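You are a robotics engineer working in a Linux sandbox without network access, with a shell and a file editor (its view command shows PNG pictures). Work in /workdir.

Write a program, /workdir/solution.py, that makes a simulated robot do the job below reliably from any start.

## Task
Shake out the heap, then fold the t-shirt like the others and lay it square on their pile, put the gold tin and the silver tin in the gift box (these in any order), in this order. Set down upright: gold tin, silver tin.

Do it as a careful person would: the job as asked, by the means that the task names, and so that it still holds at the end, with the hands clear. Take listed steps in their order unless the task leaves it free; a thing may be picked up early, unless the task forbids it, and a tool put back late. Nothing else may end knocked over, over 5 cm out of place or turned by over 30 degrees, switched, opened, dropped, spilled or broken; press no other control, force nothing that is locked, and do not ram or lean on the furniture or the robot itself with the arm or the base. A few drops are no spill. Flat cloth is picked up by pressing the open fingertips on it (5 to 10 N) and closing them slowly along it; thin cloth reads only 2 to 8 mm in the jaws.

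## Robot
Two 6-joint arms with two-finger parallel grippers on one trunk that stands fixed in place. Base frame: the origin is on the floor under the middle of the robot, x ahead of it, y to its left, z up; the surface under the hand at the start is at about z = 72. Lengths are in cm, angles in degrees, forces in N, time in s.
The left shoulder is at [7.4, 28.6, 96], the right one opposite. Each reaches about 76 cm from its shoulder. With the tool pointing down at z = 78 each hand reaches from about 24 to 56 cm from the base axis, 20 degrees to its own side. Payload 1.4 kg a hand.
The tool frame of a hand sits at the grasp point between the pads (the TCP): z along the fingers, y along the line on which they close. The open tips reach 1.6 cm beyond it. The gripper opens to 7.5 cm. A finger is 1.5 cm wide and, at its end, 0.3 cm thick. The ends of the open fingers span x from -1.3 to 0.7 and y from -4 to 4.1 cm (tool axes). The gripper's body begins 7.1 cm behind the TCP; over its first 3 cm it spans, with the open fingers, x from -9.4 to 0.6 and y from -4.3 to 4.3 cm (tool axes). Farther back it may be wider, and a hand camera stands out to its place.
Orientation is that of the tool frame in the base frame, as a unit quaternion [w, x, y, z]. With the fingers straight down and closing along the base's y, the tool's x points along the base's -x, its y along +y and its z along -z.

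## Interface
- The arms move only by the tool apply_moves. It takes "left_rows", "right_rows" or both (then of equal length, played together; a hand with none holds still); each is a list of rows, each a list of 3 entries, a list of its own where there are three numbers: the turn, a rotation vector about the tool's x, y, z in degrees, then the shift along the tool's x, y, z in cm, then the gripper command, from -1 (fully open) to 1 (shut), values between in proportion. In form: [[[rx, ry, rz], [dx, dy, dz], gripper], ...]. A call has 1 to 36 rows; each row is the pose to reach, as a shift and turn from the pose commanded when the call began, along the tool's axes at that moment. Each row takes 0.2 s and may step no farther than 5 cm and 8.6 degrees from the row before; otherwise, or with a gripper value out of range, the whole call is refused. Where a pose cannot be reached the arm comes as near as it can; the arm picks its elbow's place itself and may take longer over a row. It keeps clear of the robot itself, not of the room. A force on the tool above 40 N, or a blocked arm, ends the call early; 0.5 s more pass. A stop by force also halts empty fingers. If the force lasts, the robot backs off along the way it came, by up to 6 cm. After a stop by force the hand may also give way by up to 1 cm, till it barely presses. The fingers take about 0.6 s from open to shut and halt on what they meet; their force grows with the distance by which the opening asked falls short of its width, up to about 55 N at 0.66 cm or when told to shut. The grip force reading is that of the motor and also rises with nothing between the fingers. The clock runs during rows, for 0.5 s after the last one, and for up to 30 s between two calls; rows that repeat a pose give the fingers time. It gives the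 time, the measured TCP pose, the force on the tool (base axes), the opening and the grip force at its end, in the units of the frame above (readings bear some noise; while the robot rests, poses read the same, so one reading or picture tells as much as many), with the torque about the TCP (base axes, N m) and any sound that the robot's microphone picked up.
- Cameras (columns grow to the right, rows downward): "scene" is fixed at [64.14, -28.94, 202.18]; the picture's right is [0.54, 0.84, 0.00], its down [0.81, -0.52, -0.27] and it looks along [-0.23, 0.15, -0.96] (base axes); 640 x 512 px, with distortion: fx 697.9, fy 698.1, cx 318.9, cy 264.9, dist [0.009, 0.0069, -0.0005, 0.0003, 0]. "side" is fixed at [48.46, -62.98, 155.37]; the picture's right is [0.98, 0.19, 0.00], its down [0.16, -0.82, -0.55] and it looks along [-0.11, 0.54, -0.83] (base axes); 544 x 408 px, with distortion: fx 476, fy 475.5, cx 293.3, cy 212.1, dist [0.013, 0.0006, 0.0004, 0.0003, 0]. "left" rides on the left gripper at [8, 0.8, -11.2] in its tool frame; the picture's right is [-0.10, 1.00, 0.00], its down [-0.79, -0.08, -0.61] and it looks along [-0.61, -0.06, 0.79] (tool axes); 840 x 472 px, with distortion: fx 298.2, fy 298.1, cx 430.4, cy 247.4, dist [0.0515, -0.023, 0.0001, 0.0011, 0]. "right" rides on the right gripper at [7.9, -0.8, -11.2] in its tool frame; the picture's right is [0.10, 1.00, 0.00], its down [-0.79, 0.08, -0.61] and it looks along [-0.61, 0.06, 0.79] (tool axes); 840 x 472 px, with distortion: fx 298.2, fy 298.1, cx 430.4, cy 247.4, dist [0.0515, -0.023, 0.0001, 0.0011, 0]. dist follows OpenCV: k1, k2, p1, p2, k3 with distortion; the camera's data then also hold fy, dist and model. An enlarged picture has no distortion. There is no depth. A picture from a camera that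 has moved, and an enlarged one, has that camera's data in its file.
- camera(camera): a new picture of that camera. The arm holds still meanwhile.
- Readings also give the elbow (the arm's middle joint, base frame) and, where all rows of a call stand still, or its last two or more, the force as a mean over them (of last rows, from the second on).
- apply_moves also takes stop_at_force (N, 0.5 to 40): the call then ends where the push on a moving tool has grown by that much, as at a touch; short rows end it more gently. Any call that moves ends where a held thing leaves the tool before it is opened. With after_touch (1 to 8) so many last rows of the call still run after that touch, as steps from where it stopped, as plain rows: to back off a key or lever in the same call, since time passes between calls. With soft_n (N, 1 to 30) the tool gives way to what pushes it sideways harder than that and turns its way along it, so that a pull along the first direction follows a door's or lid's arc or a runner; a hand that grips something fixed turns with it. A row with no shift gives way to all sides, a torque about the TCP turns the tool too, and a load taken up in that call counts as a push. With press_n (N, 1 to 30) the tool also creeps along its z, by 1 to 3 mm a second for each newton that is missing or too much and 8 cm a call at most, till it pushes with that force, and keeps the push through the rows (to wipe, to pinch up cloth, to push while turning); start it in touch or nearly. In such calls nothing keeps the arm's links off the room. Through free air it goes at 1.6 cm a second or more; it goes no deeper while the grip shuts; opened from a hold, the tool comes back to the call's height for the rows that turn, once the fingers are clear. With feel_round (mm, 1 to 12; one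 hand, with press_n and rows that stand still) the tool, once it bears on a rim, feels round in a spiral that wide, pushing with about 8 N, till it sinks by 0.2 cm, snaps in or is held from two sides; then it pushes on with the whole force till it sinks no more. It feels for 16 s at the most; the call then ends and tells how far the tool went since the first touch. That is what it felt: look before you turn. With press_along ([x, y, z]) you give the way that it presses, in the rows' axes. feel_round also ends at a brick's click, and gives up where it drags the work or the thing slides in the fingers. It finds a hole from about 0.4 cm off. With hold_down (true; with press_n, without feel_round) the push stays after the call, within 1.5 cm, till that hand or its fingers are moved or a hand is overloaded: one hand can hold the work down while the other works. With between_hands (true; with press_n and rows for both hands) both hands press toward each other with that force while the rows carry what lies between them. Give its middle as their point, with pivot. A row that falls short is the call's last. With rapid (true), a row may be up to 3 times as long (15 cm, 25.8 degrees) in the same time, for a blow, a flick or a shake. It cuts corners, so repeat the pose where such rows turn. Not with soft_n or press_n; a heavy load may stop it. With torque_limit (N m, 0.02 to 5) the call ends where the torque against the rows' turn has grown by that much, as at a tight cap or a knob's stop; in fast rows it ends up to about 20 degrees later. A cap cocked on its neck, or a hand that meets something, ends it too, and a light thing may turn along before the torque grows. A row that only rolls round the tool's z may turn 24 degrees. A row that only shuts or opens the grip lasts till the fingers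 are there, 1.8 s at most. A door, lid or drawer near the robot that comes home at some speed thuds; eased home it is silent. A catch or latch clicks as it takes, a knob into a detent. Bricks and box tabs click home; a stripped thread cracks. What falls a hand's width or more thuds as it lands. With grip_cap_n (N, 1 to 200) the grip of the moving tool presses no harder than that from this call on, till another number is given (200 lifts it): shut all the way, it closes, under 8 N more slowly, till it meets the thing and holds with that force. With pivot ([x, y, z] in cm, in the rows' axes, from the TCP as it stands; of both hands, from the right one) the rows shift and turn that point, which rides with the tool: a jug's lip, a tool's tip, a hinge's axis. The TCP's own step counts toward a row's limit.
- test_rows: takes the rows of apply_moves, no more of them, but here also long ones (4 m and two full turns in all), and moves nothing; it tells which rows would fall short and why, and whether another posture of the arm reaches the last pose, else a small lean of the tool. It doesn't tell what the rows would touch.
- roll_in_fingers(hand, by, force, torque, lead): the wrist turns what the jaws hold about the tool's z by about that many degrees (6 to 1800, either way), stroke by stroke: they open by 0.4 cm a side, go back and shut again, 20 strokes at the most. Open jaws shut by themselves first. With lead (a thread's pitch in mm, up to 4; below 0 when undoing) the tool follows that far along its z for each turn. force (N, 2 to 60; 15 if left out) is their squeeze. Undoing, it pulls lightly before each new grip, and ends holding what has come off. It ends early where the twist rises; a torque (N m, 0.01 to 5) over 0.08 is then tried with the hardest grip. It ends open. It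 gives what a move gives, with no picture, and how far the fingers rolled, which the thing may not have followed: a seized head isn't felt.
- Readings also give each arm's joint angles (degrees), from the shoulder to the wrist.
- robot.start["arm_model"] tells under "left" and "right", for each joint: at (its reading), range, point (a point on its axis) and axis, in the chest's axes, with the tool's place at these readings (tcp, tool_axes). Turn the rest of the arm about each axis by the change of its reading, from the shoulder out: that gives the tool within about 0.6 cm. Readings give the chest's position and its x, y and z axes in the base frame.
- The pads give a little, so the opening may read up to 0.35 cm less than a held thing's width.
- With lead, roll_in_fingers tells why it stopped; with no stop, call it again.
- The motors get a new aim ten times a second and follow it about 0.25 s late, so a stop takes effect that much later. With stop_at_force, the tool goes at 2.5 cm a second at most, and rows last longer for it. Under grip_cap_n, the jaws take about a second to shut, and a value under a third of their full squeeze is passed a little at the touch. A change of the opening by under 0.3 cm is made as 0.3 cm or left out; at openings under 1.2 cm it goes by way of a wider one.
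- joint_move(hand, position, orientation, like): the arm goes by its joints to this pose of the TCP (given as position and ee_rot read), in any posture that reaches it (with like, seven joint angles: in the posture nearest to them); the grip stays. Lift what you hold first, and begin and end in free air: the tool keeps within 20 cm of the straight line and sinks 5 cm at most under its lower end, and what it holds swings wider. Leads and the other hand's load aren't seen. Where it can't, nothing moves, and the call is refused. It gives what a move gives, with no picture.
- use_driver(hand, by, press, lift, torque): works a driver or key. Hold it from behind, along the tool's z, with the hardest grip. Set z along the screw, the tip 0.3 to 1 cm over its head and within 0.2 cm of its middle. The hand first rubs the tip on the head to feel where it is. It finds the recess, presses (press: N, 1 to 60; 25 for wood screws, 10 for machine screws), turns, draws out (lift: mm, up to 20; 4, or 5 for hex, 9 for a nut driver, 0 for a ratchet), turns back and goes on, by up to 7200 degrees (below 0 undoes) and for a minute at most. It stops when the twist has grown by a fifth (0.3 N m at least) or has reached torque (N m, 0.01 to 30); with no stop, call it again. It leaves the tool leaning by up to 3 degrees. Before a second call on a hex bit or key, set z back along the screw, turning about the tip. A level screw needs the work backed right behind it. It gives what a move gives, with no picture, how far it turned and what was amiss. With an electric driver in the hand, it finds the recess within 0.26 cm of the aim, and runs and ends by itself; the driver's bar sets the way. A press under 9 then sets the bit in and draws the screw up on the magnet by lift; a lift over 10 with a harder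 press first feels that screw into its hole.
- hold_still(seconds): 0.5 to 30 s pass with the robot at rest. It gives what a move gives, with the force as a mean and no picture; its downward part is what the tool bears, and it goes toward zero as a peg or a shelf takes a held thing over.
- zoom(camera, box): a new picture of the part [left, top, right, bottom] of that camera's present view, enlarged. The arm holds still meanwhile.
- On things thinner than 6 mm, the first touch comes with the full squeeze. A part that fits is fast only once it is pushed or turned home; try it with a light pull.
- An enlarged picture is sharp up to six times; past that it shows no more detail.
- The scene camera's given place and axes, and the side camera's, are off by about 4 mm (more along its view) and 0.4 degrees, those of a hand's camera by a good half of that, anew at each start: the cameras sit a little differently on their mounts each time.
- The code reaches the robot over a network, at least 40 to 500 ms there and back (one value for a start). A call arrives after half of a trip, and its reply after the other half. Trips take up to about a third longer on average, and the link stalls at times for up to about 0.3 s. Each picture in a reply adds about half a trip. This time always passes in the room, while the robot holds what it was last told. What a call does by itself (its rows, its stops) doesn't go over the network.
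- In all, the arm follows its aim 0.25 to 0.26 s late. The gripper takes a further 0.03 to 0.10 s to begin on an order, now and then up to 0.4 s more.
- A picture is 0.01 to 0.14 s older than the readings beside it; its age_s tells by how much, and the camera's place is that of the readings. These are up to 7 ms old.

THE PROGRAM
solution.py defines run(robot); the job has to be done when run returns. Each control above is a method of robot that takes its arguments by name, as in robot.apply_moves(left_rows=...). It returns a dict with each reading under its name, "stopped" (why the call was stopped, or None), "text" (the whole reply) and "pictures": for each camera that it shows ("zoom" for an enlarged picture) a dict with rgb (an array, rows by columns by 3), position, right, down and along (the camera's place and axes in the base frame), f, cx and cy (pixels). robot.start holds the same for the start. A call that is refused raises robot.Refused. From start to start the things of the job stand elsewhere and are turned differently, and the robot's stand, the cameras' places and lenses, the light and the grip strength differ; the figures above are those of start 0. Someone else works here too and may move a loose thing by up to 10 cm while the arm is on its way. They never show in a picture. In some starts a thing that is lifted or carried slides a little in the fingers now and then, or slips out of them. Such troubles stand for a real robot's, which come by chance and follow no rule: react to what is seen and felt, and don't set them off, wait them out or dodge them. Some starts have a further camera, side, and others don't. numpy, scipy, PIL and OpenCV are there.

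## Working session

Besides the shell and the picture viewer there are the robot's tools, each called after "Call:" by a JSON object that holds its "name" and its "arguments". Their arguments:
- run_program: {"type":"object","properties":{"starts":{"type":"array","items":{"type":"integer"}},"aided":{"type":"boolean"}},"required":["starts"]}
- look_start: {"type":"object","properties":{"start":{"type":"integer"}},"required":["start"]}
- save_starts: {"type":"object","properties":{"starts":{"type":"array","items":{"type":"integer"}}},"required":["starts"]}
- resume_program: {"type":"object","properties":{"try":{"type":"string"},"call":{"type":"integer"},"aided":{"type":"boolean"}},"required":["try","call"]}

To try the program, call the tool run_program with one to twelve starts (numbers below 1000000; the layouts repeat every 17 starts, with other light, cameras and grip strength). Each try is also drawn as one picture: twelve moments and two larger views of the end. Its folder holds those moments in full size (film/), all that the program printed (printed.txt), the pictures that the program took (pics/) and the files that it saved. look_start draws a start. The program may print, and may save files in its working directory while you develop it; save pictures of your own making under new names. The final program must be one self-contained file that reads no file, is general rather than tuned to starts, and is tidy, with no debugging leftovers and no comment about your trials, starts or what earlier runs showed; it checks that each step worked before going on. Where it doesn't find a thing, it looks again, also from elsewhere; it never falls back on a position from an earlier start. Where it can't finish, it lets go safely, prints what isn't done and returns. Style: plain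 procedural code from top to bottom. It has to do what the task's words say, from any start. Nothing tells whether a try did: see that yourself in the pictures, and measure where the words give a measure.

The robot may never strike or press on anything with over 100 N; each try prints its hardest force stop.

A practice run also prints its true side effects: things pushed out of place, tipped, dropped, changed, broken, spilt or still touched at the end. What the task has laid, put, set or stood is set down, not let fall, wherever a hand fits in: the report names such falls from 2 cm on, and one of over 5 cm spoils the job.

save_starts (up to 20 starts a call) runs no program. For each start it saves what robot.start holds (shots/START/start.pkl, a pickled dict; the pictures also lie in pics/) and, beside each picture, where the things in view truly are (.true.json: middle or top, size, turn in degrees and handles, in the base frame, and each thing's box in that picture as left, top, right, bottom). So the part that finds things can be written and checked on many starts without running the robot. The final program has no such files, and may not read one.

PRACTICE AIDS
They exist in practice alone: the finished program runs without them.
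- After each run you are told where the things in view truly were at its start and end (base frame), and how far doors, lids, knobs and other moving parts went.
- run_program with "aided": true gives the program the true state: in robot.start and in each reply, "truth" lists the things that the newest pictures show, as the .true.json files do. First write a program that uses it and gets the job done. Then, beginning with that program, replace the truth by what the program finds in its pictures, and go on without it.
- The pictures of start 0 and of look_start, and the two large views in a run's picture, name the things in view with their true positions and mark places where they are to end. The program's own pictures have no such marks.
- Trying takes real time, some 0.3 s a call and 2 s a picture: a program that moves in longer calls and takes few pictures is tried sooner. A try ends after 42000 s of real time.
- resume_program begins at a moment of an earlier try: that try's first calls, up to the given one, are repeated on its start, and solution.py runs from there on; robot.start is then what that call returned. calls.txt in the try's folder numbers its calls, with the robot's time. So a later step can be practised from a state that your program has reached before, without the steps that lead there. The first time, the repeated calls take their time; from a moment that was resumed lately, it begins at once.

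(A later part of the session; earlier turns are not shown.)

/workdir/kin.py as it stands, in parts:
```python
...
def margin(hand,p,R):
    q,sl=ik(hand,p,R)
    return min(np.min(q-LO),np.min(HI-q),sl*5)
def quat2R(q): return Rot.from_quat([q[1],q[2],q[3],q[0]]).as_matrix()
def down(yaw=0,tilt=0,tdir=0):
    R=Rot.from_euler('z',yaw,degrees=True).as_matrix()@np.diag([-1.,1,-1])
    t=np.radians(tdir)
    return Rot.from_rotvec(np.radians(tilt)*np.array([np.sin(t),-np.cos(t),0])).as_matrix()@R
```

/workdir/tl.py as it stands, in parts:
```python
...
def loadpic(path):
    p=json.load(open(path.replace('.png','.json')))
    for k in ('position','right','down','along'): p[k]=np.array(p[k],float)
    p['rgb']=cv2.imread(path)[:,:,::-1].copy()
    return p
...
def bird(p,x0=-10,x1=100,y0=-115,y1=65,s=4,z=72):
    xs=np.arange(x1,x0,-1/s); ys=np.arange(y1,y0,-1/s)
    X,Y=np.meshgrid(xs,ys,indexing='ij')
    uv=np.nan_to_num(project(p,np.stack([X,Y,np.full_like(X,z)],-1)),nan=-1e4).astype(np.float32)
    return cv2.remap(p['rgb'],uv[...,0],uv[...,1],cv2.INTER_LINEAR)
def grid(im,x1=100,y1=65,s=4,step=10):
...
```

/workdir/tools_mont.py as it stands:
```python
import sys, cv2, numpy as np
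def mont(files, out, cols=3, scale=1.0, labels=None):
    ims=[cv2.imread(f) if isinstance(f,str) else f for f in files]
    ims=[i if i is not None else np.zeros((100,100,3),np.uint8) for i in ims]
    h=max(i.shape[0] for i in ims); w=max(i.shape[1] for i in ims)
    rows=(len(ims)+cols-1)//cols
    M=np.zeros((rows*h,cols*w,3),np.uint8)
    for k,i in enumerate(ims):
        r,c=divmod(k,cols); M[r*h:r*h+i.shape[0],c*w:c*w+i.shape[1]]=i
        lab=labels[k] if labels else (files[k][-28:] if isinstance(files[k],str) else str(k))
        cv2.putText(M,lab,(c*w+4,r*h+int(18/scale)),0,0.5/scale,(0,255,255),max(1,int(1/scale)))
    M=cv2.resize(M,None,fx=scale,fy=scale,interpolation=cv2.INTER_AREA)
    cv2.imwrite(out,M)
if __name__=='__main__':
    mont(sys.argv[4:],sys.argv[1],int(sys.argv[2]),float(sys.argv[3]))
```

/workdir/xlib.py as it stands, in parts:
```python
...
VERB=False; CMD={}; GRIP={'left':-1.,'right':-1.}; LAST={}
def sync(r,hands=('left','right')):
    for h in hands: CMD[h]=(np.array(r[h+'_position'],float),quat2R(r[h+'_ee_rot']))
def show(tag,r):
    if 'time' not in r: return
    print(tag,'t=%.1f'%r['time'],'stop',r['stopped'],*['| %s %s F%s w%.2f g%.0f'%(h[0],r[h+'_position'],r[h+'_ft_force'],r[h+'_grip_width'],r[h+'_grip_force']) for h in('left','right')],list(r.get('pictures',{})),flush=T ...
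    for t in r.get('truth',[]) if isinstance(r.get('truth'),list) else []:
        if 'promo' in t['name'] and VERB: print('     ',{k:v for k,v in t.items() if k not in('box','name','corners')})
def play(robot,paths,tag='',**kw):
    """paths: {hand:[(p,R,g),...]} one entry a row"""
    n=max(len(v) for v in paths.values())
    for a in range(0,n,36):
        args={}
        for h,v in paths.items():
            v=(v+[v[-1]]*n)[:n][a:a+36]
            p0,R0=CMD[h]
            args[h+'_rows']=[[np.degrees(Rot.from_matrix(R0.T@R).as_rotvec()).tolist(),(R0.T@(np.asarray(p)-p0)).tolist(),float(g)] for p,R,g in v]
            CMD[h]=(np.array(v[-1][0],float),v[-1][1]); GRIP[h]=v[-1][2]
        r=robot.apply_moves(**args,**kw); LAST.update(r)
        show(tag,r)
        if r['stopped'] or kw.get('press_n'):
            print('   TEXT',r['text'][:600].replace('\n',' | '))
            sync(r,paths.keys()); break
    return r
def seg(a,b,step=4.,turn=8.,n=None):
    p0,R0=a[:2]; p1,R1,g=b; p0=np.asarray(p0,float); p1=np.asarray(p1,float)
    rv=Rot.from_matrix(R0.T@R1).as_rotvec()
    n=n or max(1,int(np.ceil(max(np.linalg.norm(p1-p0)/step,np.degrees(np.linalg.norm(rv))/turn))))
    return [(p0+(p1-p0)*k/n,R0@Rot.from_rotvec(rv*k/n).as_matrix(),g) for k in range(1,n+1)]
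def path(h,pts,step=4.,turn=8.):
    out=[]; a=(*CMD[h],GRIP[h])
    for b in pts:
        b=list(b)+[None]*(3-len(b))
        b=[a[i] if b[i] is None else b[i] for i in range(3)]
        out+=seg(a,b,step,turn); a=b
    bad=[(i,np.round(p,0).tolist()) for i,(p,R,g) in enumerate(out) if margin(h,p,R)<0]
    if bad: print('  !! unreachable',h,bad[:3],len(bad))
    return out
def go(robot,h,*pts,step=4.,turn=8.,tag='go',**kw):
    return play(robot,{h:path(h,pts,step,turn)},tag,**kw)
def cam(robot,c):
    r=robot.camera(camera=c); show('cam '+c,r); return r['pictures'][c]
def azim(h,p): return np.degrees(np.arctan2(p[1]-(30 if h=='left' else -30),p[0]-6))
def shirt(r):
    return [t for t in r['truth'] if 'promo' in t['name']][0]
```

View /workdir/tmp/m1.png

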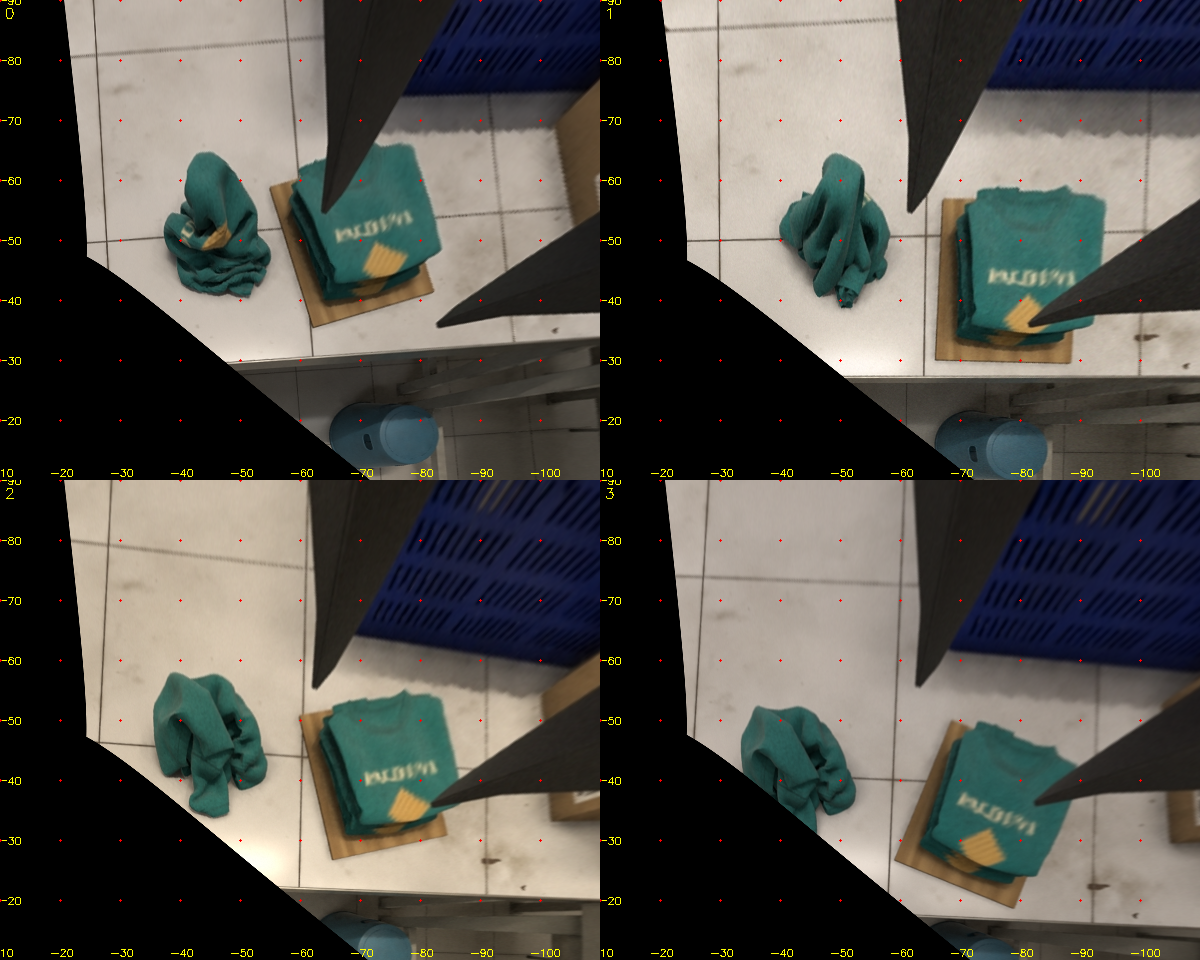

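```bash
cd /workdir; python3 - <<'E'
s=open('xlib.py').read()
s=s.replace("def show(tag,r):\n    if 'time' not in r: return\n","_LOG=open('log.txt','w')\nNCALL=[0]\ndef log(*a):\n    print(*a,file=_LOG,flush=True)\ndef show(tag,r):\n    NCALL[0]+=1\n    if 'time' not in r: return\n")
s=s.replace("    print(tag,'t=","    log(NCALL[0],tag,'t=").replace(",list(r.get('pictures',{})),flush=True)",")")
s=s.replace("and VERB: print(",": log(").replace("print('   TEXT'","log('   TEXT'").replace("print('  !! unre","log('  !! unre")
s+='''
def pose(h,p,jaw=None,tmin=0,m=4):
    """least outward tilt that reaches p; jaw = bearing of the closing line"""
    az=azim(h,p)
    yaw=az if jaw is None else az+((jaw-90-az+90)%180-90)
    for t in range(tmin,110,2):
        R=down(yaw,t,az)
        if margin(h,p,R)>m: return (np.array(p,float),R)
    log('  !! no pose',h,p)
    return (np.array(p,float),down(yaw,60,az))
def line(h,pts,jaw=None,step=4.,tmin=0,g=None):
    """straight legs, tilt following the reach"""
    out=[]; a=CMD[h][0]
    for b in pts:
        b=np.array(b,float); n=max(1,int(np.ceil(np.linalg.norm(b-a)/8)))
        out+=[(*pose(h,a+(b-a)*k/n,jaw,tmin),g) for k in range(1,n+1)]; a=b
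    return path(h,out,step)
def gval(w): return 1-2*w/7.5
def pinch(robot,h,xy,jaw=None,w=4.,z=73.6,f=6):
    p,R=pose(h,[xy[0],xy[1],z],jaw); R2=pose(h,[xy[0],xy[1],z+8],jaw)[1]
    tip=1.6*R[:,2]; p=p-[tip[0],tip[1],0]
    p[2]=z-1.6-tip[2]+abs(R[2,1])*w/2
    go(robot,h,(p+[0,0,8],R,gval(w)),tag='above')
    go(robot,h,(p+[0,0,0.6],R,None),step=2,tag='lower')
    c=CMD[h]
    rows=[(c[0],c[1],gval(w))]*4+[(c[0],c[1],gval(w*(1-k/6))) for k in range(1,7)]+[(c[0],c[1],1)]*2
    return play(robot,{h:rows},'pinch',press_n=f,press_along=(R.T@[0,0,-1.]).tolist())
def release(robot,h,up=8,w=4.):
    c=CMD[h]
    return play(robot,{h:[(c[0],c[1],gval(w))]*2+seg(c,(c[0]+[0,0,up],c[1],gval(w)))},'release')
def look(robot,side=True):
    play(robot,{'right':path('right',[([28,-36,100],down(0),-1)])})
    cam(robot,'right'); cam(robot,'scene')
    if side: cam(robot,'side')
'''
open('xlib.py','w').write(s)
E
cat > e3.py <<'E'
def run(robot):
    r=robot.start; sync(r)
    s=shirt(r); c=np.array(s['centre'])
    t0=time.time()
    play(robot,{'left':path('left',[([30,20,100],down(-30))]),'right':path('right',[pose('right',[c[0],c[1],90])])})
    go(robot,'right',([c[0],c[1],77.5],None,gval(4)),step=3)
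    go(robot,'right',(None,None,1),(None,None,1))
    for k in range(3):
        play(robot,{'right':line('right',[[CMD['right'][0][0],CMD['right'][0][1],90],[45,-35,134]])},'lift')
        p,R=CMD['right']
        rows=[]
        for i in range(3): rows+=[(p+[0,0,-12],R,1),(p,R,1)]
        play(robot,{'right':rows},'shake',rapid=True)
        cam(robot,'side')
        play(robot,{'right':line('right',[[54,-44,126],[52,-42,108],[30,-20,77]])},'lay')
        release(robot,'right')
        look(robot)
        s=shirt(LAST); oc=np.array(s['own_corners'])
        d=np.linalg.norm(oc[:,:2]-[30,-20],axis=1); i=int(np.argmax(d))
        log('corner',i,d)
        if k==2: break
        u=np.array(s['centre'][:2])-oc[i,:2]; u/=np.linalg.norm(u)
        pinch(robot,'right',oc[i,:2]+2*u,None)
    print('real',time.time()-t0)
E
cat kin.py xlib.py e3.py > solution.py
```

```text
(no output)
```

Call:
{"name": "run_program", "arguments": {"starts": [3,2,15,1], "aided": true}}

```text
start 3: the program ran to its end; ended at 78 s after 36 calls; force stops 0; side effects: none; picture: runs/006_start3/film.png
truly, at the start (base frame, cm): teal promo t-shirt middle [45.2, -33.9, 75.5], its own corners (two of the hem, then the upper outer ends) [[39.1, -36.4, 72.1], [44.2, -31.6, 72.1], [56.0, -34.9, 72.1], [47.5, -37.8, 72.1]], the middle of its top edge [46.7, -36.1, 79.6], 17% lying open; gold tin middle [33.2, 9.6, 75.3], turned -88.0 degrees; gift box top [46.8, 6.4, 72.8], turned -88.0 degrees; silver tin middle [33.4, 2.2, 75.3], turned -88.0 degrees; gift tray middle [40.8, 6.2, 72.5], turned -88.0 degrees; gift box middle [46.8, 6.4, 74.9], turned -88.0 degrees; barcode reader clear key middle [31.6, 33.8, 76.3], slid to -0.0 (shut 0.0, open 0.2); barcode reader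 middle [34.0, 34.0, 74.2], turned -30.0 degrees; barcode reader power key middle [33.0, 36.2, 76.3], slid to -0.0 (shut 0.0, open 0.2)
truly, at the end (base frame, cm): teal promo t-shirt middle [34.9, -28.9, 74.0], its own corners (two of the hem, then the upper outer ends) [[30.1, -30.8, 74.0], [39.9, -31.8, 76.5], [41.4, -22.2, 72.9], [44.5, -44.8, 72.3]], the middle of its top edge [26.0, -25.8, 72.2], 23% lying open; gold tin middle [33.2, 9.6, 75.3], turned -88.0 degrees; gift box top [46.8, 6.4, 72.8], turned -88.0 degrees; silver tin middle [33.4, 2.2, 75.3], turned -88.0 degrees; barcode reader clear key middle [31.6, 33.8, 76.3], slid to -0.0 (shut 0.0, open 0.2); barcode reader power key middle [33.0, 36.2, 76.3], slid to -0.0 (shut 0.0, open 0.2); barcode reader middle [34.0, 34.0, 74.2], turned -30.0 degrees; gift tray middle [40.8, 6.2, 72.5], turned -88.0 degrees; gift box middle [46.8, 6.4, 74.9], turned -88.0 degrees; folded teal t-shirt middle [41.5, -69.0, 77.8], turned -98.0 degrees; folded teal t-shirt middle [42.0, -69.1, 75.7], turned -97.0 degrees; folded teal t-shirt middle [41.4, -69.8, 73.6], turned -100.0 degrees; t-shirt board middle [41.5, -69.1, 72.3], turned -98.0 degrees
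truly, parts that move: barcode reader clear key slides from 0 (shut) to 2 (open) mm: -0 at the start, -0 to -0 on the way, -0 at the end; barcode reader power key slides from 0 (shut) to 2 (open) mm: -0 at the start, -0 to -0 on the way, -0 at the end
real 854.9948711395264

start 2: the program ran to its end; ended at 80 s after 36 calls; force stops 0; side effects: none; picture: runs/006_start2/film.png
truly, at the start (base frame, cm): teal promo t-shirt middle [46.3, -32.1, 75.6], its own corners (two of the hem, then the upper outer ends) [[45.9, -39.5, 72.2], [44.2, -30.9, 74.0], [56.4, -30.6, 72.1], [38.6, -37.5, 72.1]], the middle of its top edge [51.1, -22.8, 72.3], 17% lying open; gold tin middle [34.3, 10.2, 75.3], turned -102.0 degrees; gift box top [46.7, 3.7, 72.8], turned -102.0 degrees; silver tin middle [32.7, 3.0, 75.3], turned -102.0 degrees; barcode reader power key middle [33.0, 36.2, 76.3], slid to -0.0 (shut 0.0, open 0.2); barcode reader clear key middle [31.6, 33.8, 76.3], slid to -0.0 (shut 0.0, open 0.2); gift tray middle [40.9, 5.0, 72.5], turned -102.0 degrees; barcode reader middle [34.0, 34.0, 74.2], turned -30.0 degrees; gift box middle [46.7, 3.7, 74.9], turned -102.0 degrees; strawberry wafer pack middle [52.0, 48.5, 73.1], turned -86.0 degrees
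truly, at the end (base frame, cm): teal promo t-shirt middle [39.5, -31.5, 74.0], its own corners (two of the hem, then the upper outer ends) [[30.5, -29.1, 73.4], [37.3, -31.8, 76.5], [52.2, -40.0, 72.1], [41.5, -36.2, 72.4]], the middle of its top edge [43.1, -34.9, 72.2], 25% lying open; gold tin middle [34.3, 10.2, 75.3], turned -102.0 degrees; gift box top [46.7, 3.7, 72.8], turned -102.0 degrees; silver tin middle [32.7, 3.0, 75.3], turned -102.0 degrees; barcode reader clear key middle [31.6, 33.8, 76.3], slid to -0.0 (shut 0.0, open 0.2); barcode reader power key middle [33.0, 36.2, 76.3], slid to -0.0 (shut 0.0, open 0.2); barcode reader middle [34.0, 34.0, 74.2], turned -30.0 degrees; gift tray middle [40.9, 5.0, 72.5], turned -102.0 degrees; gift box middle [46.7, 3.7, 74.9], turned -102.0 degrees; folded teal t-shirt middle [46.0, -60.1, 77.8], turned -111.0 degrees; folded teal t-shirt middle [46.5, -59.9, 75.7], turned -110.0 degrees; folded teal t-shirt middle [45.8, -60.1, 73.6], turned -113.0 degrees; t-shirt board middle [46.0, -60.2, 72.3], turned -111.0 degrees; strawberry wafer pack middle [52.0, 48.5, 73.1], turned -86.0 degrees
truly, parts that move: barcode reader power key slides from 0 (shut) to 2 (open) mm: -0 at the start, -0 to -0 on the way, -0 at the end; barcode reader clear key slides from 0 (shut) to 2 (open) mm: -0 at the start, -0 to -0 on the way, -0 at the end
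real 819.8771362304688

start 15: the program ran to its end; ended at 72 s after 36 calls; force stops 0; side effects: none; picture: runs/006_start15/film.png
truly, at the start (base frame, cm): teal promo t-shirt middle [52.7, -37.9, 75.6], its own corners (two of the hem, then the upper outer ends) [[53.1, -30.6, 72.3], [54.8, -39.1, 74.0], [42.6, -39.5, 72.1], [60.4, -32.5, 72.1]], the middle of its top edge [47.9, -47.2, 72.3], 16% lying open; gold tin middle [36.6, 6.2, 75.3], turned -90.0 degrees; gift box top [50.1, 2.5, 72.8], turned -90.0 degrees; silver tin middle [36.6, -1.2, 75.3], turned -90.0 degrees; gift tray middle [44.1, 2.5, 72.5], turned -90.0 degrees; gift box middle [50.1, 2.5, 74.9], turned -90.0 degrees; barcode reader clear key middle [36.6, 28.8, 76.3], slid to -0.0 (shut 0.0, open 0.2); barcode reader middle [39.0, 29.0, 74.2], turned -30.0 degrees; barcode reader power key middle [38.0, 31.2, 76.3], slid to -0.0 (shut 0.0, open 0.2)
truly, at the end (base frame, cm): teal promo t-shirt middle [41.8, -36.4, 73.7], its own corners (two of the hem, then the upper outer ends) [[29.5, -15.3, 73.2], [48.9, -31.9, 72.2], [61.5, -41.5, 72.1], [38.9, -29.8, 72.1]], the middle of its top edge [46.4, -42.2, 72.3], 35% lying open; gold tin middle [36.6, 6.2, 75.3], turned -90.0 degrees; gift box top [50.1, 2.5, 72.8], turned -90.0 degrees; silver tin middle [36.6, -1.2, 75.3], turned -90.0 degrees; barcode reader clear key middle [36.6, 28.8, 76.3], slid to -0.0 (shut 0.0, open 0.2); barcode reader power key middle [38.0, 31.2, 76.3], slid to -0.0 (shut 0.0, open 0.2); barcode reader middle [39.0, 29.0, 74.2], turned -30.0 degrees; gift tray middle [44.1, 2.5, 72.5], turned -90.0 degrees; gift box middle [50.1, 2.5, 74.9], turned -90.0 degrees; strawberry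 wafer pack middle [57.0, 43.5, 73.1], turned -86.0 degrees
truly, parts that move: barcode reader clear key slides from 0 (shut) to 2 (open) mm: -0 at the start, -0 to -0 on the way, -0 at the end; barcode reader power key slides from 0 (shut) to 2 (open) mm: -0 at the start, -0 to -0 on the way, -0 at the end
real 748.6610171794891

start 1: the program ran to its end; ended at 74 s after 36 calls; force stops 0; side effects: none; picture: runs/006_start1/film.png
truly, at the start (base frame, cm): teal promo t-shirt middle [45.2, -38.9, 75.5], its own corners (two of the hem, then the upper outer ends) [[39.1, -41.4, 72.1], [44.2, -36.6, 72.1], [56.0, -39.9, 72.1], [47.5, -42.8, 72.1]], the middle of its top edge [46.7, -41.1, 79.6], 17% lying open; gold tin middle [34.0, 5.5, 75.3], turned -102.0 degrees; gift box top [46.5, -1.0, 72.8], turned -102.0 degrees; silver tin middle [32.5, -1.8, 75.3], turned -102.0 degrees; gift tray middle [40.6, 0.3, 72.5], turned -102.0 degrees; gift box middle [46.5, -1.0, 74.9], turned -102.0 degrees; barcode reader clear key middle [31.6, 28.8, 76.3], slid to -0.0 (shut 0.0, open 0.2); barcode reader middle [34.0, 29.0, 74.2], turned -30.0 degrees; barcode reader power key middle [33.0, 31.2, 76.3], slid to -0.0 (shut 0.0, open 0.2)
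truly, at the end (base frame, cm): teal promo t-shirt middle [44.3, -37.2, 73.7], its own corners (two of the hem, then the upper outer ends) [[33.4, -14.6, 72.2], [50.6, -37.3, 75.0], [54.0, -57.2, 72.1], [48.6, -35.1, 72.6]], the middle of its top edge [52.4, -47.2, 72.2], 31% lying open; gold tin middle [34.0, 5.5, 75.3], turned -102.0 degrees; gift box top [46.5, -1.0, 72.8], turned -102.0 degrees; silver tin middle [32.5, -1.8, 75.3], turned -102.0 degrees; barcode reader clear key middle [31.6, 28.8, 76.3], slid to -0.0 (shut 0.0, open 0.2); barcode reader power key middle [33.0, 31.2, 76.3], slid to -0.0 (shut 0.0, open 0.2); barcode reader middle [34.0, 29.0, 74.2], turned -30.0 degrees; gift tray middle [40.6, 0.3, 72.5], turned -102.0 degrees; gift box middle [46.5, -1.0, 74.9], turned -102.0 degrees; strawberry wafer pack middle [52.0, 43.5, 73.1], turned -86.0 degrees
truly, parts that move: barcode reader clear key slides from 0 (shut) to 2 (open) mm: -0 at the start, -0 to -0 on the way, -0 at the end; barcode reader power key slides from 0 (shut) to 2 (open) mm: -0 at the start, -0 to -0 on the way, -0 at the end
real 768.545774936676
```

```bash
cd /workdir; grep -v "^      {" runs/006_start15/log.txt | cut -c1-220 | sed 's/| l \[[^|]*//' | head -34; grep -A1 -E "^[0-9]+ (shake|lay)" runs/006_start15/log.txt | grep centre; grep TEXT runs/006_start15/log.txt | head -1; python3 - <<'E'
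from tl import *
from tools_mont import mont
import glob
ims=[]
for s in [3,2,15,1]:
    for f in sorted(glob.glob(f'runs/006_start{s}/pics/*scene.png'))[1:]:
        p=loadpic(f)
        ims.append(grid(bird(p,x0=15,x1=75,y0=-65,y1=-5,s=6,z=73),x1=75,y1=-5,s=6)[:,:,::-1])
mont(ims,'tmp/m1.png',3,1.0)
mont([f for s in (3,15) for f in sorted(glob.glob(f'runs/006_start{s}/pics/*side.png'))[1::2]],'tmp/m2.png',3,0.8)
E
```

```text
1  t=2.1 stop None | r [52.74, -37.55, 90.17] F[0.4, 0.2, -0.3] w7.50 g0
2 go t=3.8 stop None | r [53.34, -37.82, 78.59] F[0.3, -0.3, 1.5] w4.00 g0
3 go t=6.0 stop None | r [53.23, -37.8, 78.05] F[0.7, 0.1, 0.2] w0.43 g54
4 lift t=10.2 stop None | r [45.09, -35.42, 133.08] F[0.4, 0.0, 1.9] w0.43 g54
5 shake t=13.2 stop None | r [44.12, -35.13, 134.38] F[-2.6, 0.0, -2.4] w0.43 g54
7 lay t=18.7 stop None | r [30.4, -19.68, 77.32] F[0.7, -0.5, 1.4] w0.41 g54
8 release t=20.3 stop None | r [29.64, -19.86, 84.58] F[0.0, -1.0, 0.1] w4.01 g0
9  t=22.2 stop None | r [27.86, -35.75, 99.69] F[-1.2, -0.4, -1.6] w7.50 g0
corner 2 [ 4.90306027  9.17060521 22.08438362 11.73882447]
13 above t=24.7 stop None | r [42.06, -36.02, 81.96] F[-1.4, -0.3, -0.1] w4.00 g0
14 lower t=26.2 stop None | r [42.78, -36.18, 75.02] F[0.6, 0.1, 0.2] w4.00 g0
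15 pinch t=30.4 stop None | r [42.74, -35.92, 74.02] F[-1.2, 0.1, 7.5] w0.29 g54
   TEXT time: 30.4 | left_position: [30.06, 19.79, 99.87] | left_ee_rot: [-0.001, 0.257, 0.966, 0.001] | left_ft_force: [1.1, -0.1, -0.6] | left_mean force: [0.56, -0.47, 0.35] | left_torque: [0.02, -0.02, 0.01] | left_g
16 lift t=34.6 stop None | r [45.54, -35.07, 131.2] F[0.9, 0.3, 0.7] w0.29 g54
17 shake t=37.2 stop None | r [45.29, -35.05, 133.13] F[-1.9, 0.1, -2.1] w0.28 g54
19 lay t=42.7 stop None | r [30.06, -20.09, 75.83] F[0.9, -0.2, 0.8] w0.28 g54
20 release t=44.5 stop None | r [29.55, -20.17, 82.91] F[0.2, 0.2, -0.4] w3.98 g0
21  t=46.4 stop None | r [28.02, -35.74, 98.03] F[-0.6, 0.3, -0.2] w7.48 g0
corner 0 [38.75177415 30.07191381  2.96816442 24.96898076]
25 above t=49.4 stop None | r [55.36, -46.11, 80.26] F[-3.8, 1.3, -0.7] w3.98 g0
26 lower t=50.9 stop None | r [55.75, -46.17, 73.86] F[-0.8, -0.5, 5.4] w3.98 g0
27 pinch t=55.1 stop None | r [56.03, -46.11, 73.77] F[0.8, 0.2, 7.7] w0.38 g50
   TEXT time: 55.1 | left_position: [30.06, 19.8, 99.87] | left_ee_rot: [-0.001, 0.257, 0.966, 0.001] | left_ft_force: [-0.1, -1.3, 1.0] | left_mean force: [0.52, -0.43, 0.2] | left_torque: [-0.03, 0.01, -0.01] | left_gr
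28 lift t=59.5 stop None | r [46.62, -35.33, 130.94] F[-0.9, 0.4, -3.2] w0.37 g50
29 shake t=62.2 stop None | r [46.05, -34.83, 132.71] F[-1.0, -0.5, -1.6] w0.37 g50
31 lay t=67.7 stop None | r [29.85, -19.79, 76.18] F[0.5, -0.5, 0.4] w0.37 g50
32 release t=69.3 stop None | r [29.26, -20.04, 83.43] F[-1.2, -1.0, 0.4] w3.97 g0
33  t=71.2 stop None | r [28.14, -35.59, 98.58] F[0.6, -0.4, -0.2] w7.46 g0
corner 2 [ 4.72652092 22.33427859 38.13790765 13.23820229]
      {'centre': [47.9, -34.8, 122.9], 'top_z': 137.9, 'own_corners': [[44.1, -32.8, 110.5], [48.7, -31.9, 121.8], [50.2, -40.4, 112.1], [49.6, -26.9, 107.2]], 'lies_open': 0.14, 'neck': [51.1, -43.5, 115.7]}
      {'centre': [35.3, -26.7, 74.2], 'top_z': 78.8, 'own_corners': [[31.0, -24.1, 72.1], [34.3, -27.3, 73.6], [43.2, -37.0, 72.1], [38.3, -28.1, 72.1]], 'lies_open': 0.2, 'neck': [44.8, -37.9, 73.3]}
      {'centre': [47.8, -34.6, 113.2], 'top_z': 136.1, 'own_corners': [[52.2, -38.3, 86.5], [39.7, -42.1, 96.4], [46.0, -37.5, 131.2], [53.8, -27.3, 111.9]], 'lies_open': 0.1, 'neck': [46.1, -35.4, 135.3]}
      {'centre': [40.7, -31.4, 73.9], 'top_z': 78.4, 'own_corners': [[57.0, -47.7, 72.2], [44.4, -46.4, 73.8], [29.3, -21.8, 75.7], [52.7, -30.2, 74.2]], 'lies_open': 0.31, 'neck': [32.6, -19.7, 75.6]}
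      {'centre': [46.5, -34.0, 104.6], 'top_z': 136.0, 'own_corners': [[48.4, -36.5, 136.0], [56.3, -32.3, 107.3], [51.5, -29.7, 80.5], [44.7, -26.2, 99.6]], 'lies_open': 0.11, 'neck': [39.5, -31.0, 87.4]}
      {'centre': [41.8, -36.3, 73.9], 'top_z': 78.4, 'own_corners': [[34.1, -19.6, 74.4], [48.9, -31.9, 72.2], [61.5, -41.5, 72.1], [38.9, -29.8, 72.1]], 'lies_open': 0.33, 'neck': [46.4, -42.2, 72.3]}
   TEXT time: 30.4 | left_position: [30.06, 19.79, 99.87] | left_ee_rot: [-0.001, 0.257, 0.966, 0.001] | left_ft_force: [1.1, -0.1, -0.6] | left_mean force: [0.56, -0.47, 0.35] | left_torque: [0.02, -0.02, 0.01] | left_grip_width: 7.5 | left_grip_force: 0.1 | left_joint angles: [24.0, 7.4, 0.0, 92.5, 80.3, 90.1, -5.8] | left_elbow: [10.9, 27.79, 122.19] | right_position: [42.74, -35.92, 74.02] | right_ee_rot: [0.006, 0.08, 0.997, 0.003] | right_ft_force: [-1.2, 0.1, 7.5] | right_mean force: [-0.7, 0.19, 5.18] | right_torque: [0.02, 0.01, -0.04] | right_grip_width: 0.29 | right_grip_force: 54.5 | right_joint angles: [-9.3, 47.8, 0.0, 9
```

View /workdir/tmp/m1.png

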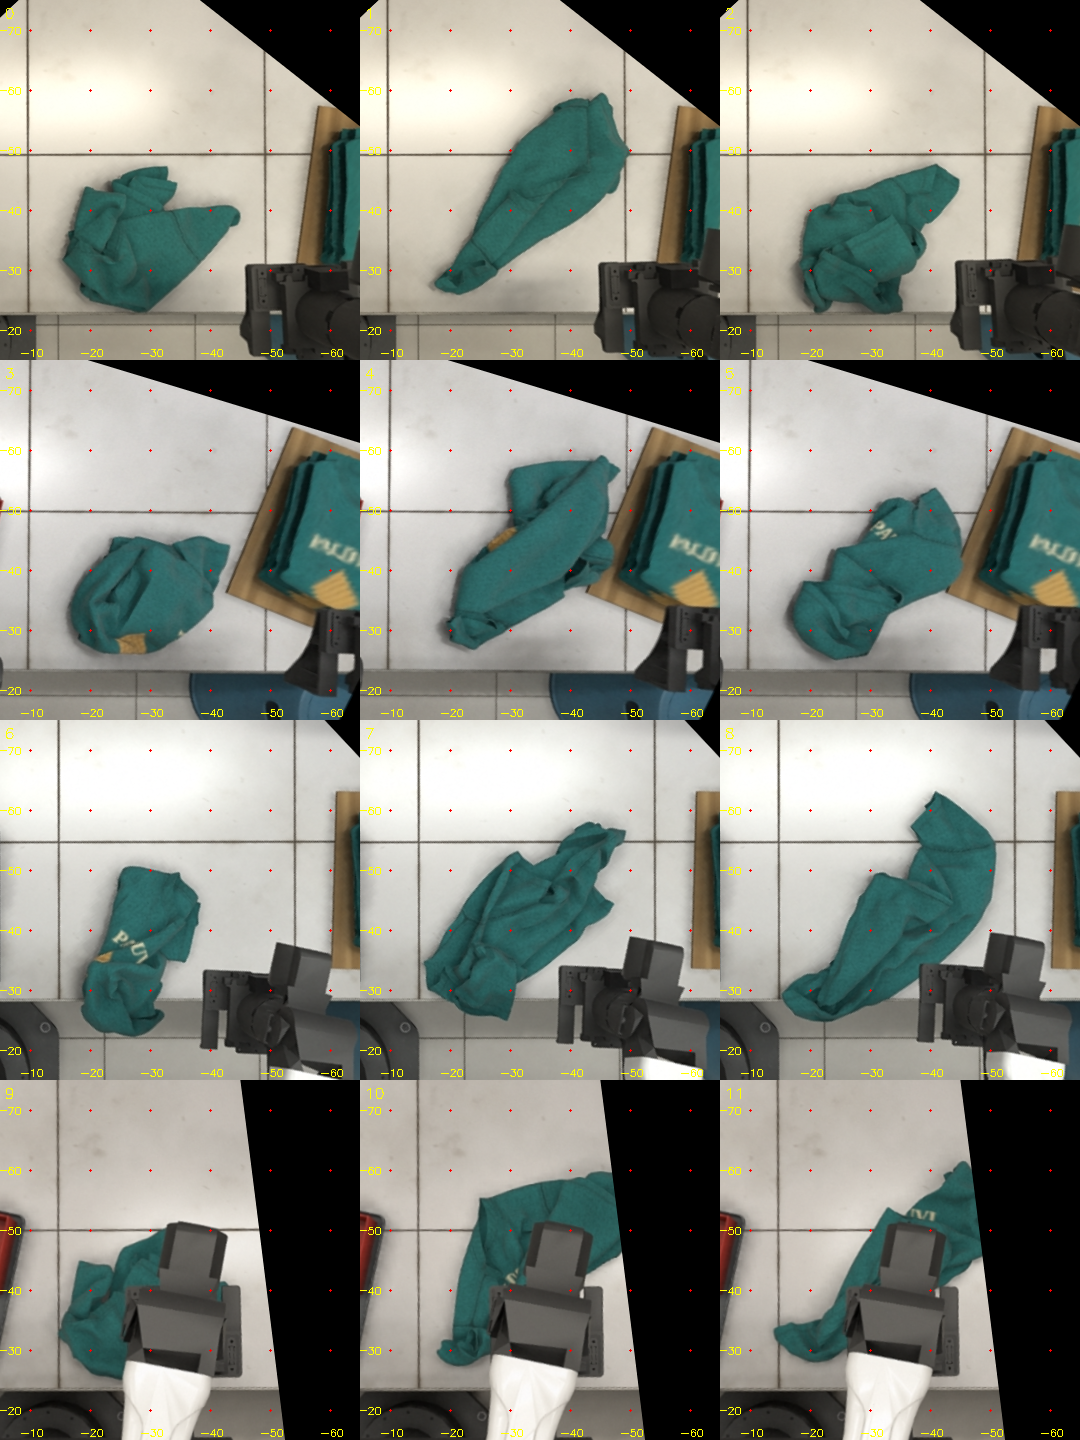

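View /workdir/tmp/m2.png

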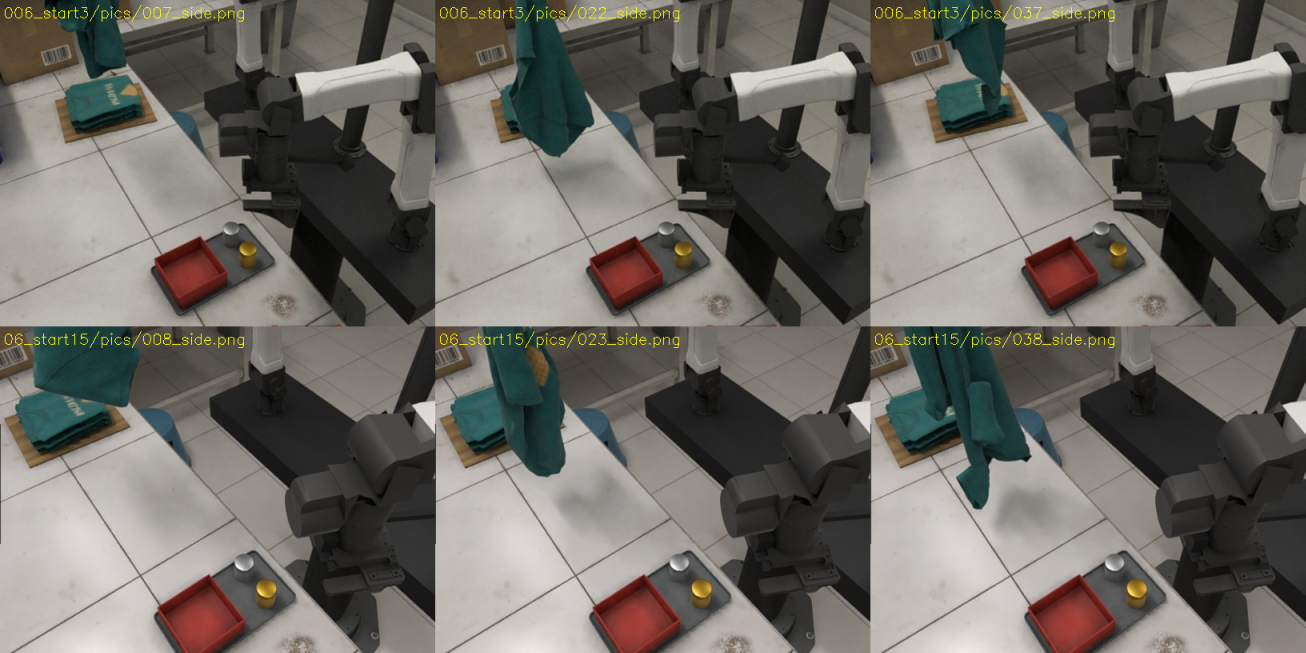

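```bash
cd /workdir
cat >> xlib.py <<'E'
START=int(os.getcwd().split('start')[-1].split('_')[0]) if 'start' in os.getcwd() else 0
def both(robot,*wps,step=4.5,turn=8.,tag='both',**kw):
    """wps: dicts hand->(p,R,g) ; optional key n"""
    hands=sorted({h for w in wps for h in w if h!='n'})
    cur={h:(*CMD[h],GRIP[h]) for h in hands}; out={h:[] for h in hands}
    for w in wps:
        tg={}
        for h in hands:
            b=list(w.get(h,()))+[None]*3
            tg[h]=[cur[h][i] if b[i] is None else b[i] for i in range(3)]
        n=max([len(seg(cur[h],tg[h],step,turn)) for h in hands]+[w.get('n',1)])
        for h in hands: out[h]+=seg(cur[h],tg[h],n=n)
        cur=tg
    for h in hands:
        bad=[(i,np.round(p,0).tolist()) for i,(p,R,g) in enumerate(out[h]) if margin(h,p,R)<0]
        if bad: log('  !! unreachable',h,bad[:3],len(bad))
    return play(robot,out,tag,**kw)
def legs(*pts,tmin=0,gap=8):
    """pts: dicts hand->position; gives waypoints with tilt following the reach"""
    cur={h:CMD[h][0] for h in CMD}; out=[]
    for w in pts:
        n=max(1,int(np.ceil(max(np.linalg.norm(np.array(w[h])-cur[h]) for h in w)/gap)))
        for k in range(1,n+1):
            out.append({h:pose(h,cur[h]+(np.array(w[h])-cur[h])*k/n,None,tmin,8) for h in w})
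        cur.update({h:np.array(w[h],float) for h in w})
    return out
def flat(bearing,tilt=90): return down(bearing,tilt,bearing)
def corners(): return np.array(shirt(LAST)['own_corners'])
def shake(robot,hands,n=2,d=(0,0,-10)):
    rows={h:[] for h in hands}
    for h in hands:
        p,R=CMD[h]
        for i in range(n): rows[h]+=[(p+d,R,1),(p,R,1)]
    play(robot,rows,'shake',rapid=True)
def air(robot,h,i,bearing,tilt=90):
    R=flat(bearing,tilt); z=R[:,2]
    t=corners()[i]+[0,0,2.5]
    go(robot,h,(t-17*z,R,-1),tag='air0')
    cam(robot,h)
    t=corners()[i]+[0,0,2.5]
    go(robot,h,(t+1.5*z,R,-1),(None,None,1),step=3.5,tag='air1')
    return LAST[h+'_grip_width']
E
cat > e4.py <<'E'
VAR={3:'adj',15:'side',9:'diag',5:'adj',1:'side',14:'diag',10:'adj',6:'side',20:'diag',32:'diag',22:'side',23:'adj'}
def run(robot):
    r=robot.start; sync(r); var=VAR[START]
    s=shirt(r); c=np.array(s['centre'])
    tray=[t for t in r['truth'] if t['name']=='gift tray'][0]['centre']; edge=[t for t in r['truth'] if t['name']=='barcode reader'][0]['centre'][0]-11
    t0=time.time()
    both(robot,{'left':([36,16,104],flat(-35,45)),'right':pose('right',[c[0],c[1],90])})
    go(robot,'right',([c[0],c[1],78.5],None,gval(3.5)),(None,None,1),step=3)
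    both(robot,*legs({'right':[c[0],c[1],92]},{'right':[38,-28,134]}))
    shake(robot,['right'])
    go(robot,'left',([30,0,106],flat(-50,85)))
    cam(robot,'left')
    i=int(np.argmin(corners()[:,2])); log('X1',i)
    air(robot,'left',i,-58)
    both(robot,{'left':([36,-20,112],flat(-58,80)),'right':([42,-45,118],flat(-20,70))},{'left':([35,-21,120],flat(-58,85)),'right':([42,-48,100],flat(-20,50))},{'right':(None,None,-1)},{'left':([33,-21,130],flat(-60,90)),'right':([36,-56,104],flat(20,60))})
    shake(robot,['left'])
    go(robot,'right',([38,-52,104],flat(80,75)))
    cam(robot,'right')
    j={'adj':[1,0,3,2],'side':[3,2,1,0],'diag':[2,3,0,1]}[var][i]; log('X2',j)
    air(robot,'right',j,85,90 if corners()[j][2]>90 else 55)
    d0={'adj':27 if i<2 else 42,'side':33,'diag':49}[var]
    yl=tray[1]-(8 if var!='diag' else 0)-(4 if d0<30 else 0)
    def hold(x,z,d,t=70): return {'left':([x,yl,z],flat(-50,t)),'right':([x,yl-d,z],flat(10,t))}
    both(robot,hold(42,124,d0-4))
    d=d0
    for k in range(7):
        both(robot,hold(42,124,d),tag='stretch%d'%d)
        f=LAST['right_ft_force'][1]-LAST['left_ft_force'][1]
        if f>9: break
        d+=2
    d-=1.5
    both(robot,hold(42,124,d))
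    shake(robot,['left','right'])
    cam(robot,'scene'); cam(robot,'side')
    depth={'adj':46,'side':40,'diag':35}[var]
    zt=72+depth
    def at(x,z,t=0): return {h:pose(h,[x,y,z],None,t,6) for h,y in (('left',yl),('right',yl-d))}
    both(robot,at(32,zt+4,60))
    if var=='diag':
        both(robot,*legs({'left':[58,yl,zt+2],'right':[58,yl-d,zt+2]},{'left':[46,yl,95],'right':[46,yl-d,95]},{'left':[edge+3,yl-6,84],'right':[edge+3,yl-d+4,84]},tmin=30))
    else:
        both(robot,at(45,zt+4,65),at(58,zt+2,70),at(58,zt-4,70),at(50,zt-16,60),at(42,zt-27,45),at(35,82,30),at(edge+3,77,15),step=14.9,turn=25,rapid=True,tag='fling')
    cam(robot,'scene'); cam(robot,'side')
    both(robot,{'left':(None,None,-.3),'right':(None,None,-.3)},{'left':([25,10,100],down(-40)),'right':([25,-45,99],down(0))})
    cam(robot,'scene'); cam(robot,'side'); cam(robot,'right'); cam(robot,'left')
    print(var,i,j,d,'real',time.time()-t0)
E
cat > dry.py <<'E'
"""dry run: a fake robot that only checks rows and reach"""
import sys,os,pickle,json,runpy,numpy as np
from kin import *
st=int(sys.argv[1]); os.makedirs(f'tmp/dry_start{st}',exist_ok=True)
S=pickle.load(open(f'shots/{st%17}/start.pkl','rb'))
S['truth']=[t for c in('scene','left','right') for t in json.load(open(f'shots/{st%17}/pics/000_{c}.true.json'))['things']]
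class Robot:
    class Refused(Exception): pass
    def __init__(s):
        s.start=S; s.t=0; s.P={h:(np.array(S[h+'_position']),quat2R(S[h+'_ee_rot'])) for h in('left','right')}
    def reply(s):
        r=dict(S); r['time']=s.t
        for h,(p,R) in s.P.items():
            q=Rot.from_matrix(R).as_quat(); r[h+'_position']=p.round(2).tolist(); r[h+'_ee_rot']=[q[3],*q[:3]]; r[h+'_grip_width']=0.3
        if os.environ.get('HANG'):
            for t in r['truth']:
                if 'promo' in t['name']: t['own_corners']=json.loads(os.environ['HANG'])
        return r
    def apply_moves(s,rapid=False,**k):
        for h in('left','right'):
            rows=k.get(h+'_rows')
            if not rows: continue
            assert len(rows)<=36
            a=(np.zeros(3),Rot.identity()); f=3 if rapid else 1
            for rv,d,g in rows:
                b=(np.array(d),Rot.from_rotvec(rv,degrees=True))
                assert np.linalg.norm(b[0]-a[0])<=5*f and np.degrees((a[1].inv()*b[1]).magnitude())<=8.6*f and -1<=g<=1,(h,a[0],b[0],g)
                a=b
            p,R=s.P[h]; s.P[h]=(p+R@a[0],R@a[1].as_matrix()); n=len(rows)
        s.t+=.2*n+.8
        return s.reply()
    def camera(s,camera): s.t+=.4; return {'pictures':{camera:S['pictures'][camera]}}
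    def zoom(s,camera,box): return {'pictures':{'zoom':S['pictures'][camera]}}
src=os.path.abspath('solution.py'); os.chdir(f'tmp/dry_start{st}')
R=Robot(); runpy.run_path(src)['run'](R); print('time',R.t)
os.system("grep '!!' log.txt")
E
cat kin.py xlib.py e4.py > solution.py; for s in 3 15 9 5; do HANG="[[41,-27,102],[40,-20,103],[38,-24,104],[38,-24,105]]" python3 dry.py $s; done
```

```text
  !! unreachable right [(1, [36.0, -55.0, 104.0]), (2, [37.0, -54.0, 104.0]), (3, [37.0, -54.0, 104.0])] 7
  !! unreachable right [(0, [38.0, -48.0, 104.0]), (1, [38.0, -44.0, 105.0]), (2, [38.0, -41.0, 105.0])] 4
  !! unreachable right [(0, [39.0, -34.0, 106.0]), (1, [39.0, -31.0, 106.0]), (2, [39.0, -28.0, 106.0])] 7
adj 0 1 39.5 real 0.04867863655090332
time 51.59999999999999
  !! unreachable right [(1, [36.0, -55.0, 104.0]), (2, [37.0, -54.0, 104.0]), (3, [37.0, -54.0, 104.0])] 7
  !! unreachable right [(0, [38.0, -48.0, 105.0]), (1, [37.0, -45.0, 106.0]), (2, [37.0, -41.0, 108.0])] 3
  !! unreachable right [(0, [37.0, -38.0, 108.0]), (1, [37.0, -35.0, 108.0]), (2, [37.0, -32.0, 108.0])] 7
  !! unreachable right [(0, [39.0, -24.0, 109.0]), (1, [39.0, -25.0, 111.0])] 2
side 0 3 45.5 real 0.05421042442321777
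time 51.79999999999999
  !! unreachable right [(1, [36.0, -55.0, 104.0]), (2, [37.0, -54.0, 104.0]), (3, [37.0, -54.0, 104.0])] 7
  !! unreachable right [(0, [38.0, -48.0, 105.0]), (1, [37.0, -45.0, 106.0]), (2, [37.0, -41.0, 106.0])] 3
  !! unreachable right [(0, [37.0, -38.0, 106.0]), (1, [37.0, -35.0, 106.0]), (2, [37.0, -32.0, 106.0])] 7
  !! unreachable right [(0, [39.0, -24.0, 108.0]), (1, [39.0, -25.0, 110.0])] 2
diag 0 2 61.5 real 0.05634665489196777
time 55.39999999999999
  !! unreachable right [(1, [36.0, -55.0, 104.0]), (2, [37.0, -54.0, 104.0]), (3, [37.0, -54.0, 104.0])] 7
  !! unreachable right [(0, [38.0, -48.0, 104.0]), (1, [38.0, -44.0, 105.0]), (2, [38.0, -41.0, 105.0])] 4
  !! unreachable right [(0, [39.0, -34.0, 106.0]), (1, [39.0, -31.0, 106.0]), (2, [39.0, -28.0, 106.0])] 7
adj 0 1 39.5 real 0.04733896255493164
time 51.39999999999999
```

```bash
cd /workdir; python3 - <<'E'
from kin import *
for t in ([37,-20,103],[36,-21,80],[42,-15,103],[42,-15,80]):
  print(t)
  for tilt in (45,60,75,90):
    row=[]
    for b in range(-10,100,10):
        R=down(b,tilt,b); z=R[:,2]
        m=min(margin('right',np.array(t)-k*z,R) for k in (-2,5,14))
        w=np.array(t)-14*z-4.4*R[:,0]-16.63*z
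        row.append('%d:%3d/%2d'%(b,m,np.hypot(w[0]-6,w[1]+30)))
    print('  ',tilt,' '.join(row))
E
```

```text
[37, -20, 103]
   45 -10:  9/18 0: 16/15 10: 20/14 20: 21/14 30: 19/14 40: 13/16 50:  5/19 60: -4/22 70:-15/25 80:-27/28 90:-40/32
   60 -10: 15/15 0: 28/12 10: 36/ 9 20: 35/ 8 30: 33/10 40: 23/13 50:  8/17 60: -6/21 70:-20/26 80:-32/30 90:-45/34
   75 -10:  9/15 0: 18/10 10: 18/ 5 20: 12/ 4 30: 25/ 7 40: 14/12 50: -2/17 60:-21/22 70:-33/27 80:-43/31 90:-53/36
   90 -10:-61/15 0:  0/10 10: -5/ 4 20:-14/ 2 30:  4/ 6 40:-61/12 50:-61/17 60:-61/22 70:-62/27 80:-62/32 90:-61/37
[36, -21, 80]
   45 -10: 19/16 0: 15/14 10: 13/13 20: 13/12 30: 14/13 40: 17/16 50: 22/18 60: 29/21 70: 28/25 80: 15/28 90:  3/31
   60 -10:  6/14 0:  0/10 10: -3/ 7 20: -3/ 7 30: -1/ 9 40:  3/13 50: 11/17 60: 19/21 70:  3/25 80: -8/29 90:-17/33
   75 -10:-11/14 0:-39/ 9 10:-81/ 4 20:-89/ 3 30:-49/ 7 40:-17/12 50: -2/17 60:-17/22 70:-28/26 80:-35/31 90:-40/35
   90 -10:-68/14 0:-83/ 9 10:-136/ 3 20:-128/ 1 30:-88/ 7 40:-74/12 50:-61/17 60:-62/22 70:-62/27 80:-62/32 90:-61/36
[42, -15, 103]
   45 -10: 12/25 0: 20/23 10: 25/21 20: 27/20 30: 27/20 40: 23/22 50: 17/24 60:  8/26 70: -4/29 80:-19/32 90:-42/36
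   60 -10: 28/22 0: 40/19 10: 46/16 20: 47/14 30: 48/15 40: 44/17 50: 35/20 60: 21/24 70:  2/28 80:-17/33 90:-39/37
   75 -10: 17/21 0: 28/16 10: 31/12 20: 29/10 30: 30/11 40: 32/14 50: 22/18 60: 14/23 70: -3/28 80:-29/33 90:-49/38
   90 -10:  4/21 0: 10/15 10:  6/11 20:  6/ 8 30:  6/ 9 40:  8/13 50: 10/18 60: -1/23 70:-61/29 80:-62/34 90:-65/39
[42, -15, 80]
   45 -10: 38/25 0: 31/23 10: 27/21 20: 25/20 30: 25/20 40: 29/22 50: 35/24 60: 41/26 70: 45/29 80: 34/32 90: 20/36
   60 -10: 24/22 0: 13/19 10:  5/16 20:  1/14 30:  2/15 40:  8/17 50: 18/20 60: 29/24 70: 28/28 80: 16/33 90:  0/37
   75 -10: 11/21 0:  0/16 10:-27/12 20:-78/10 30:-57/11 40: -7/14 50:  6/18 60: 14/23 70: 12/28 80:-13/33 90:-27/38
   90 -10:-45/21 0:-66/15 10:-88/11 20:-159/ 8 30:-98/ 9 40:-78/13 50:-55/18 60:-37/23 70:-61/29 80:-62/34 90:-61/39
```

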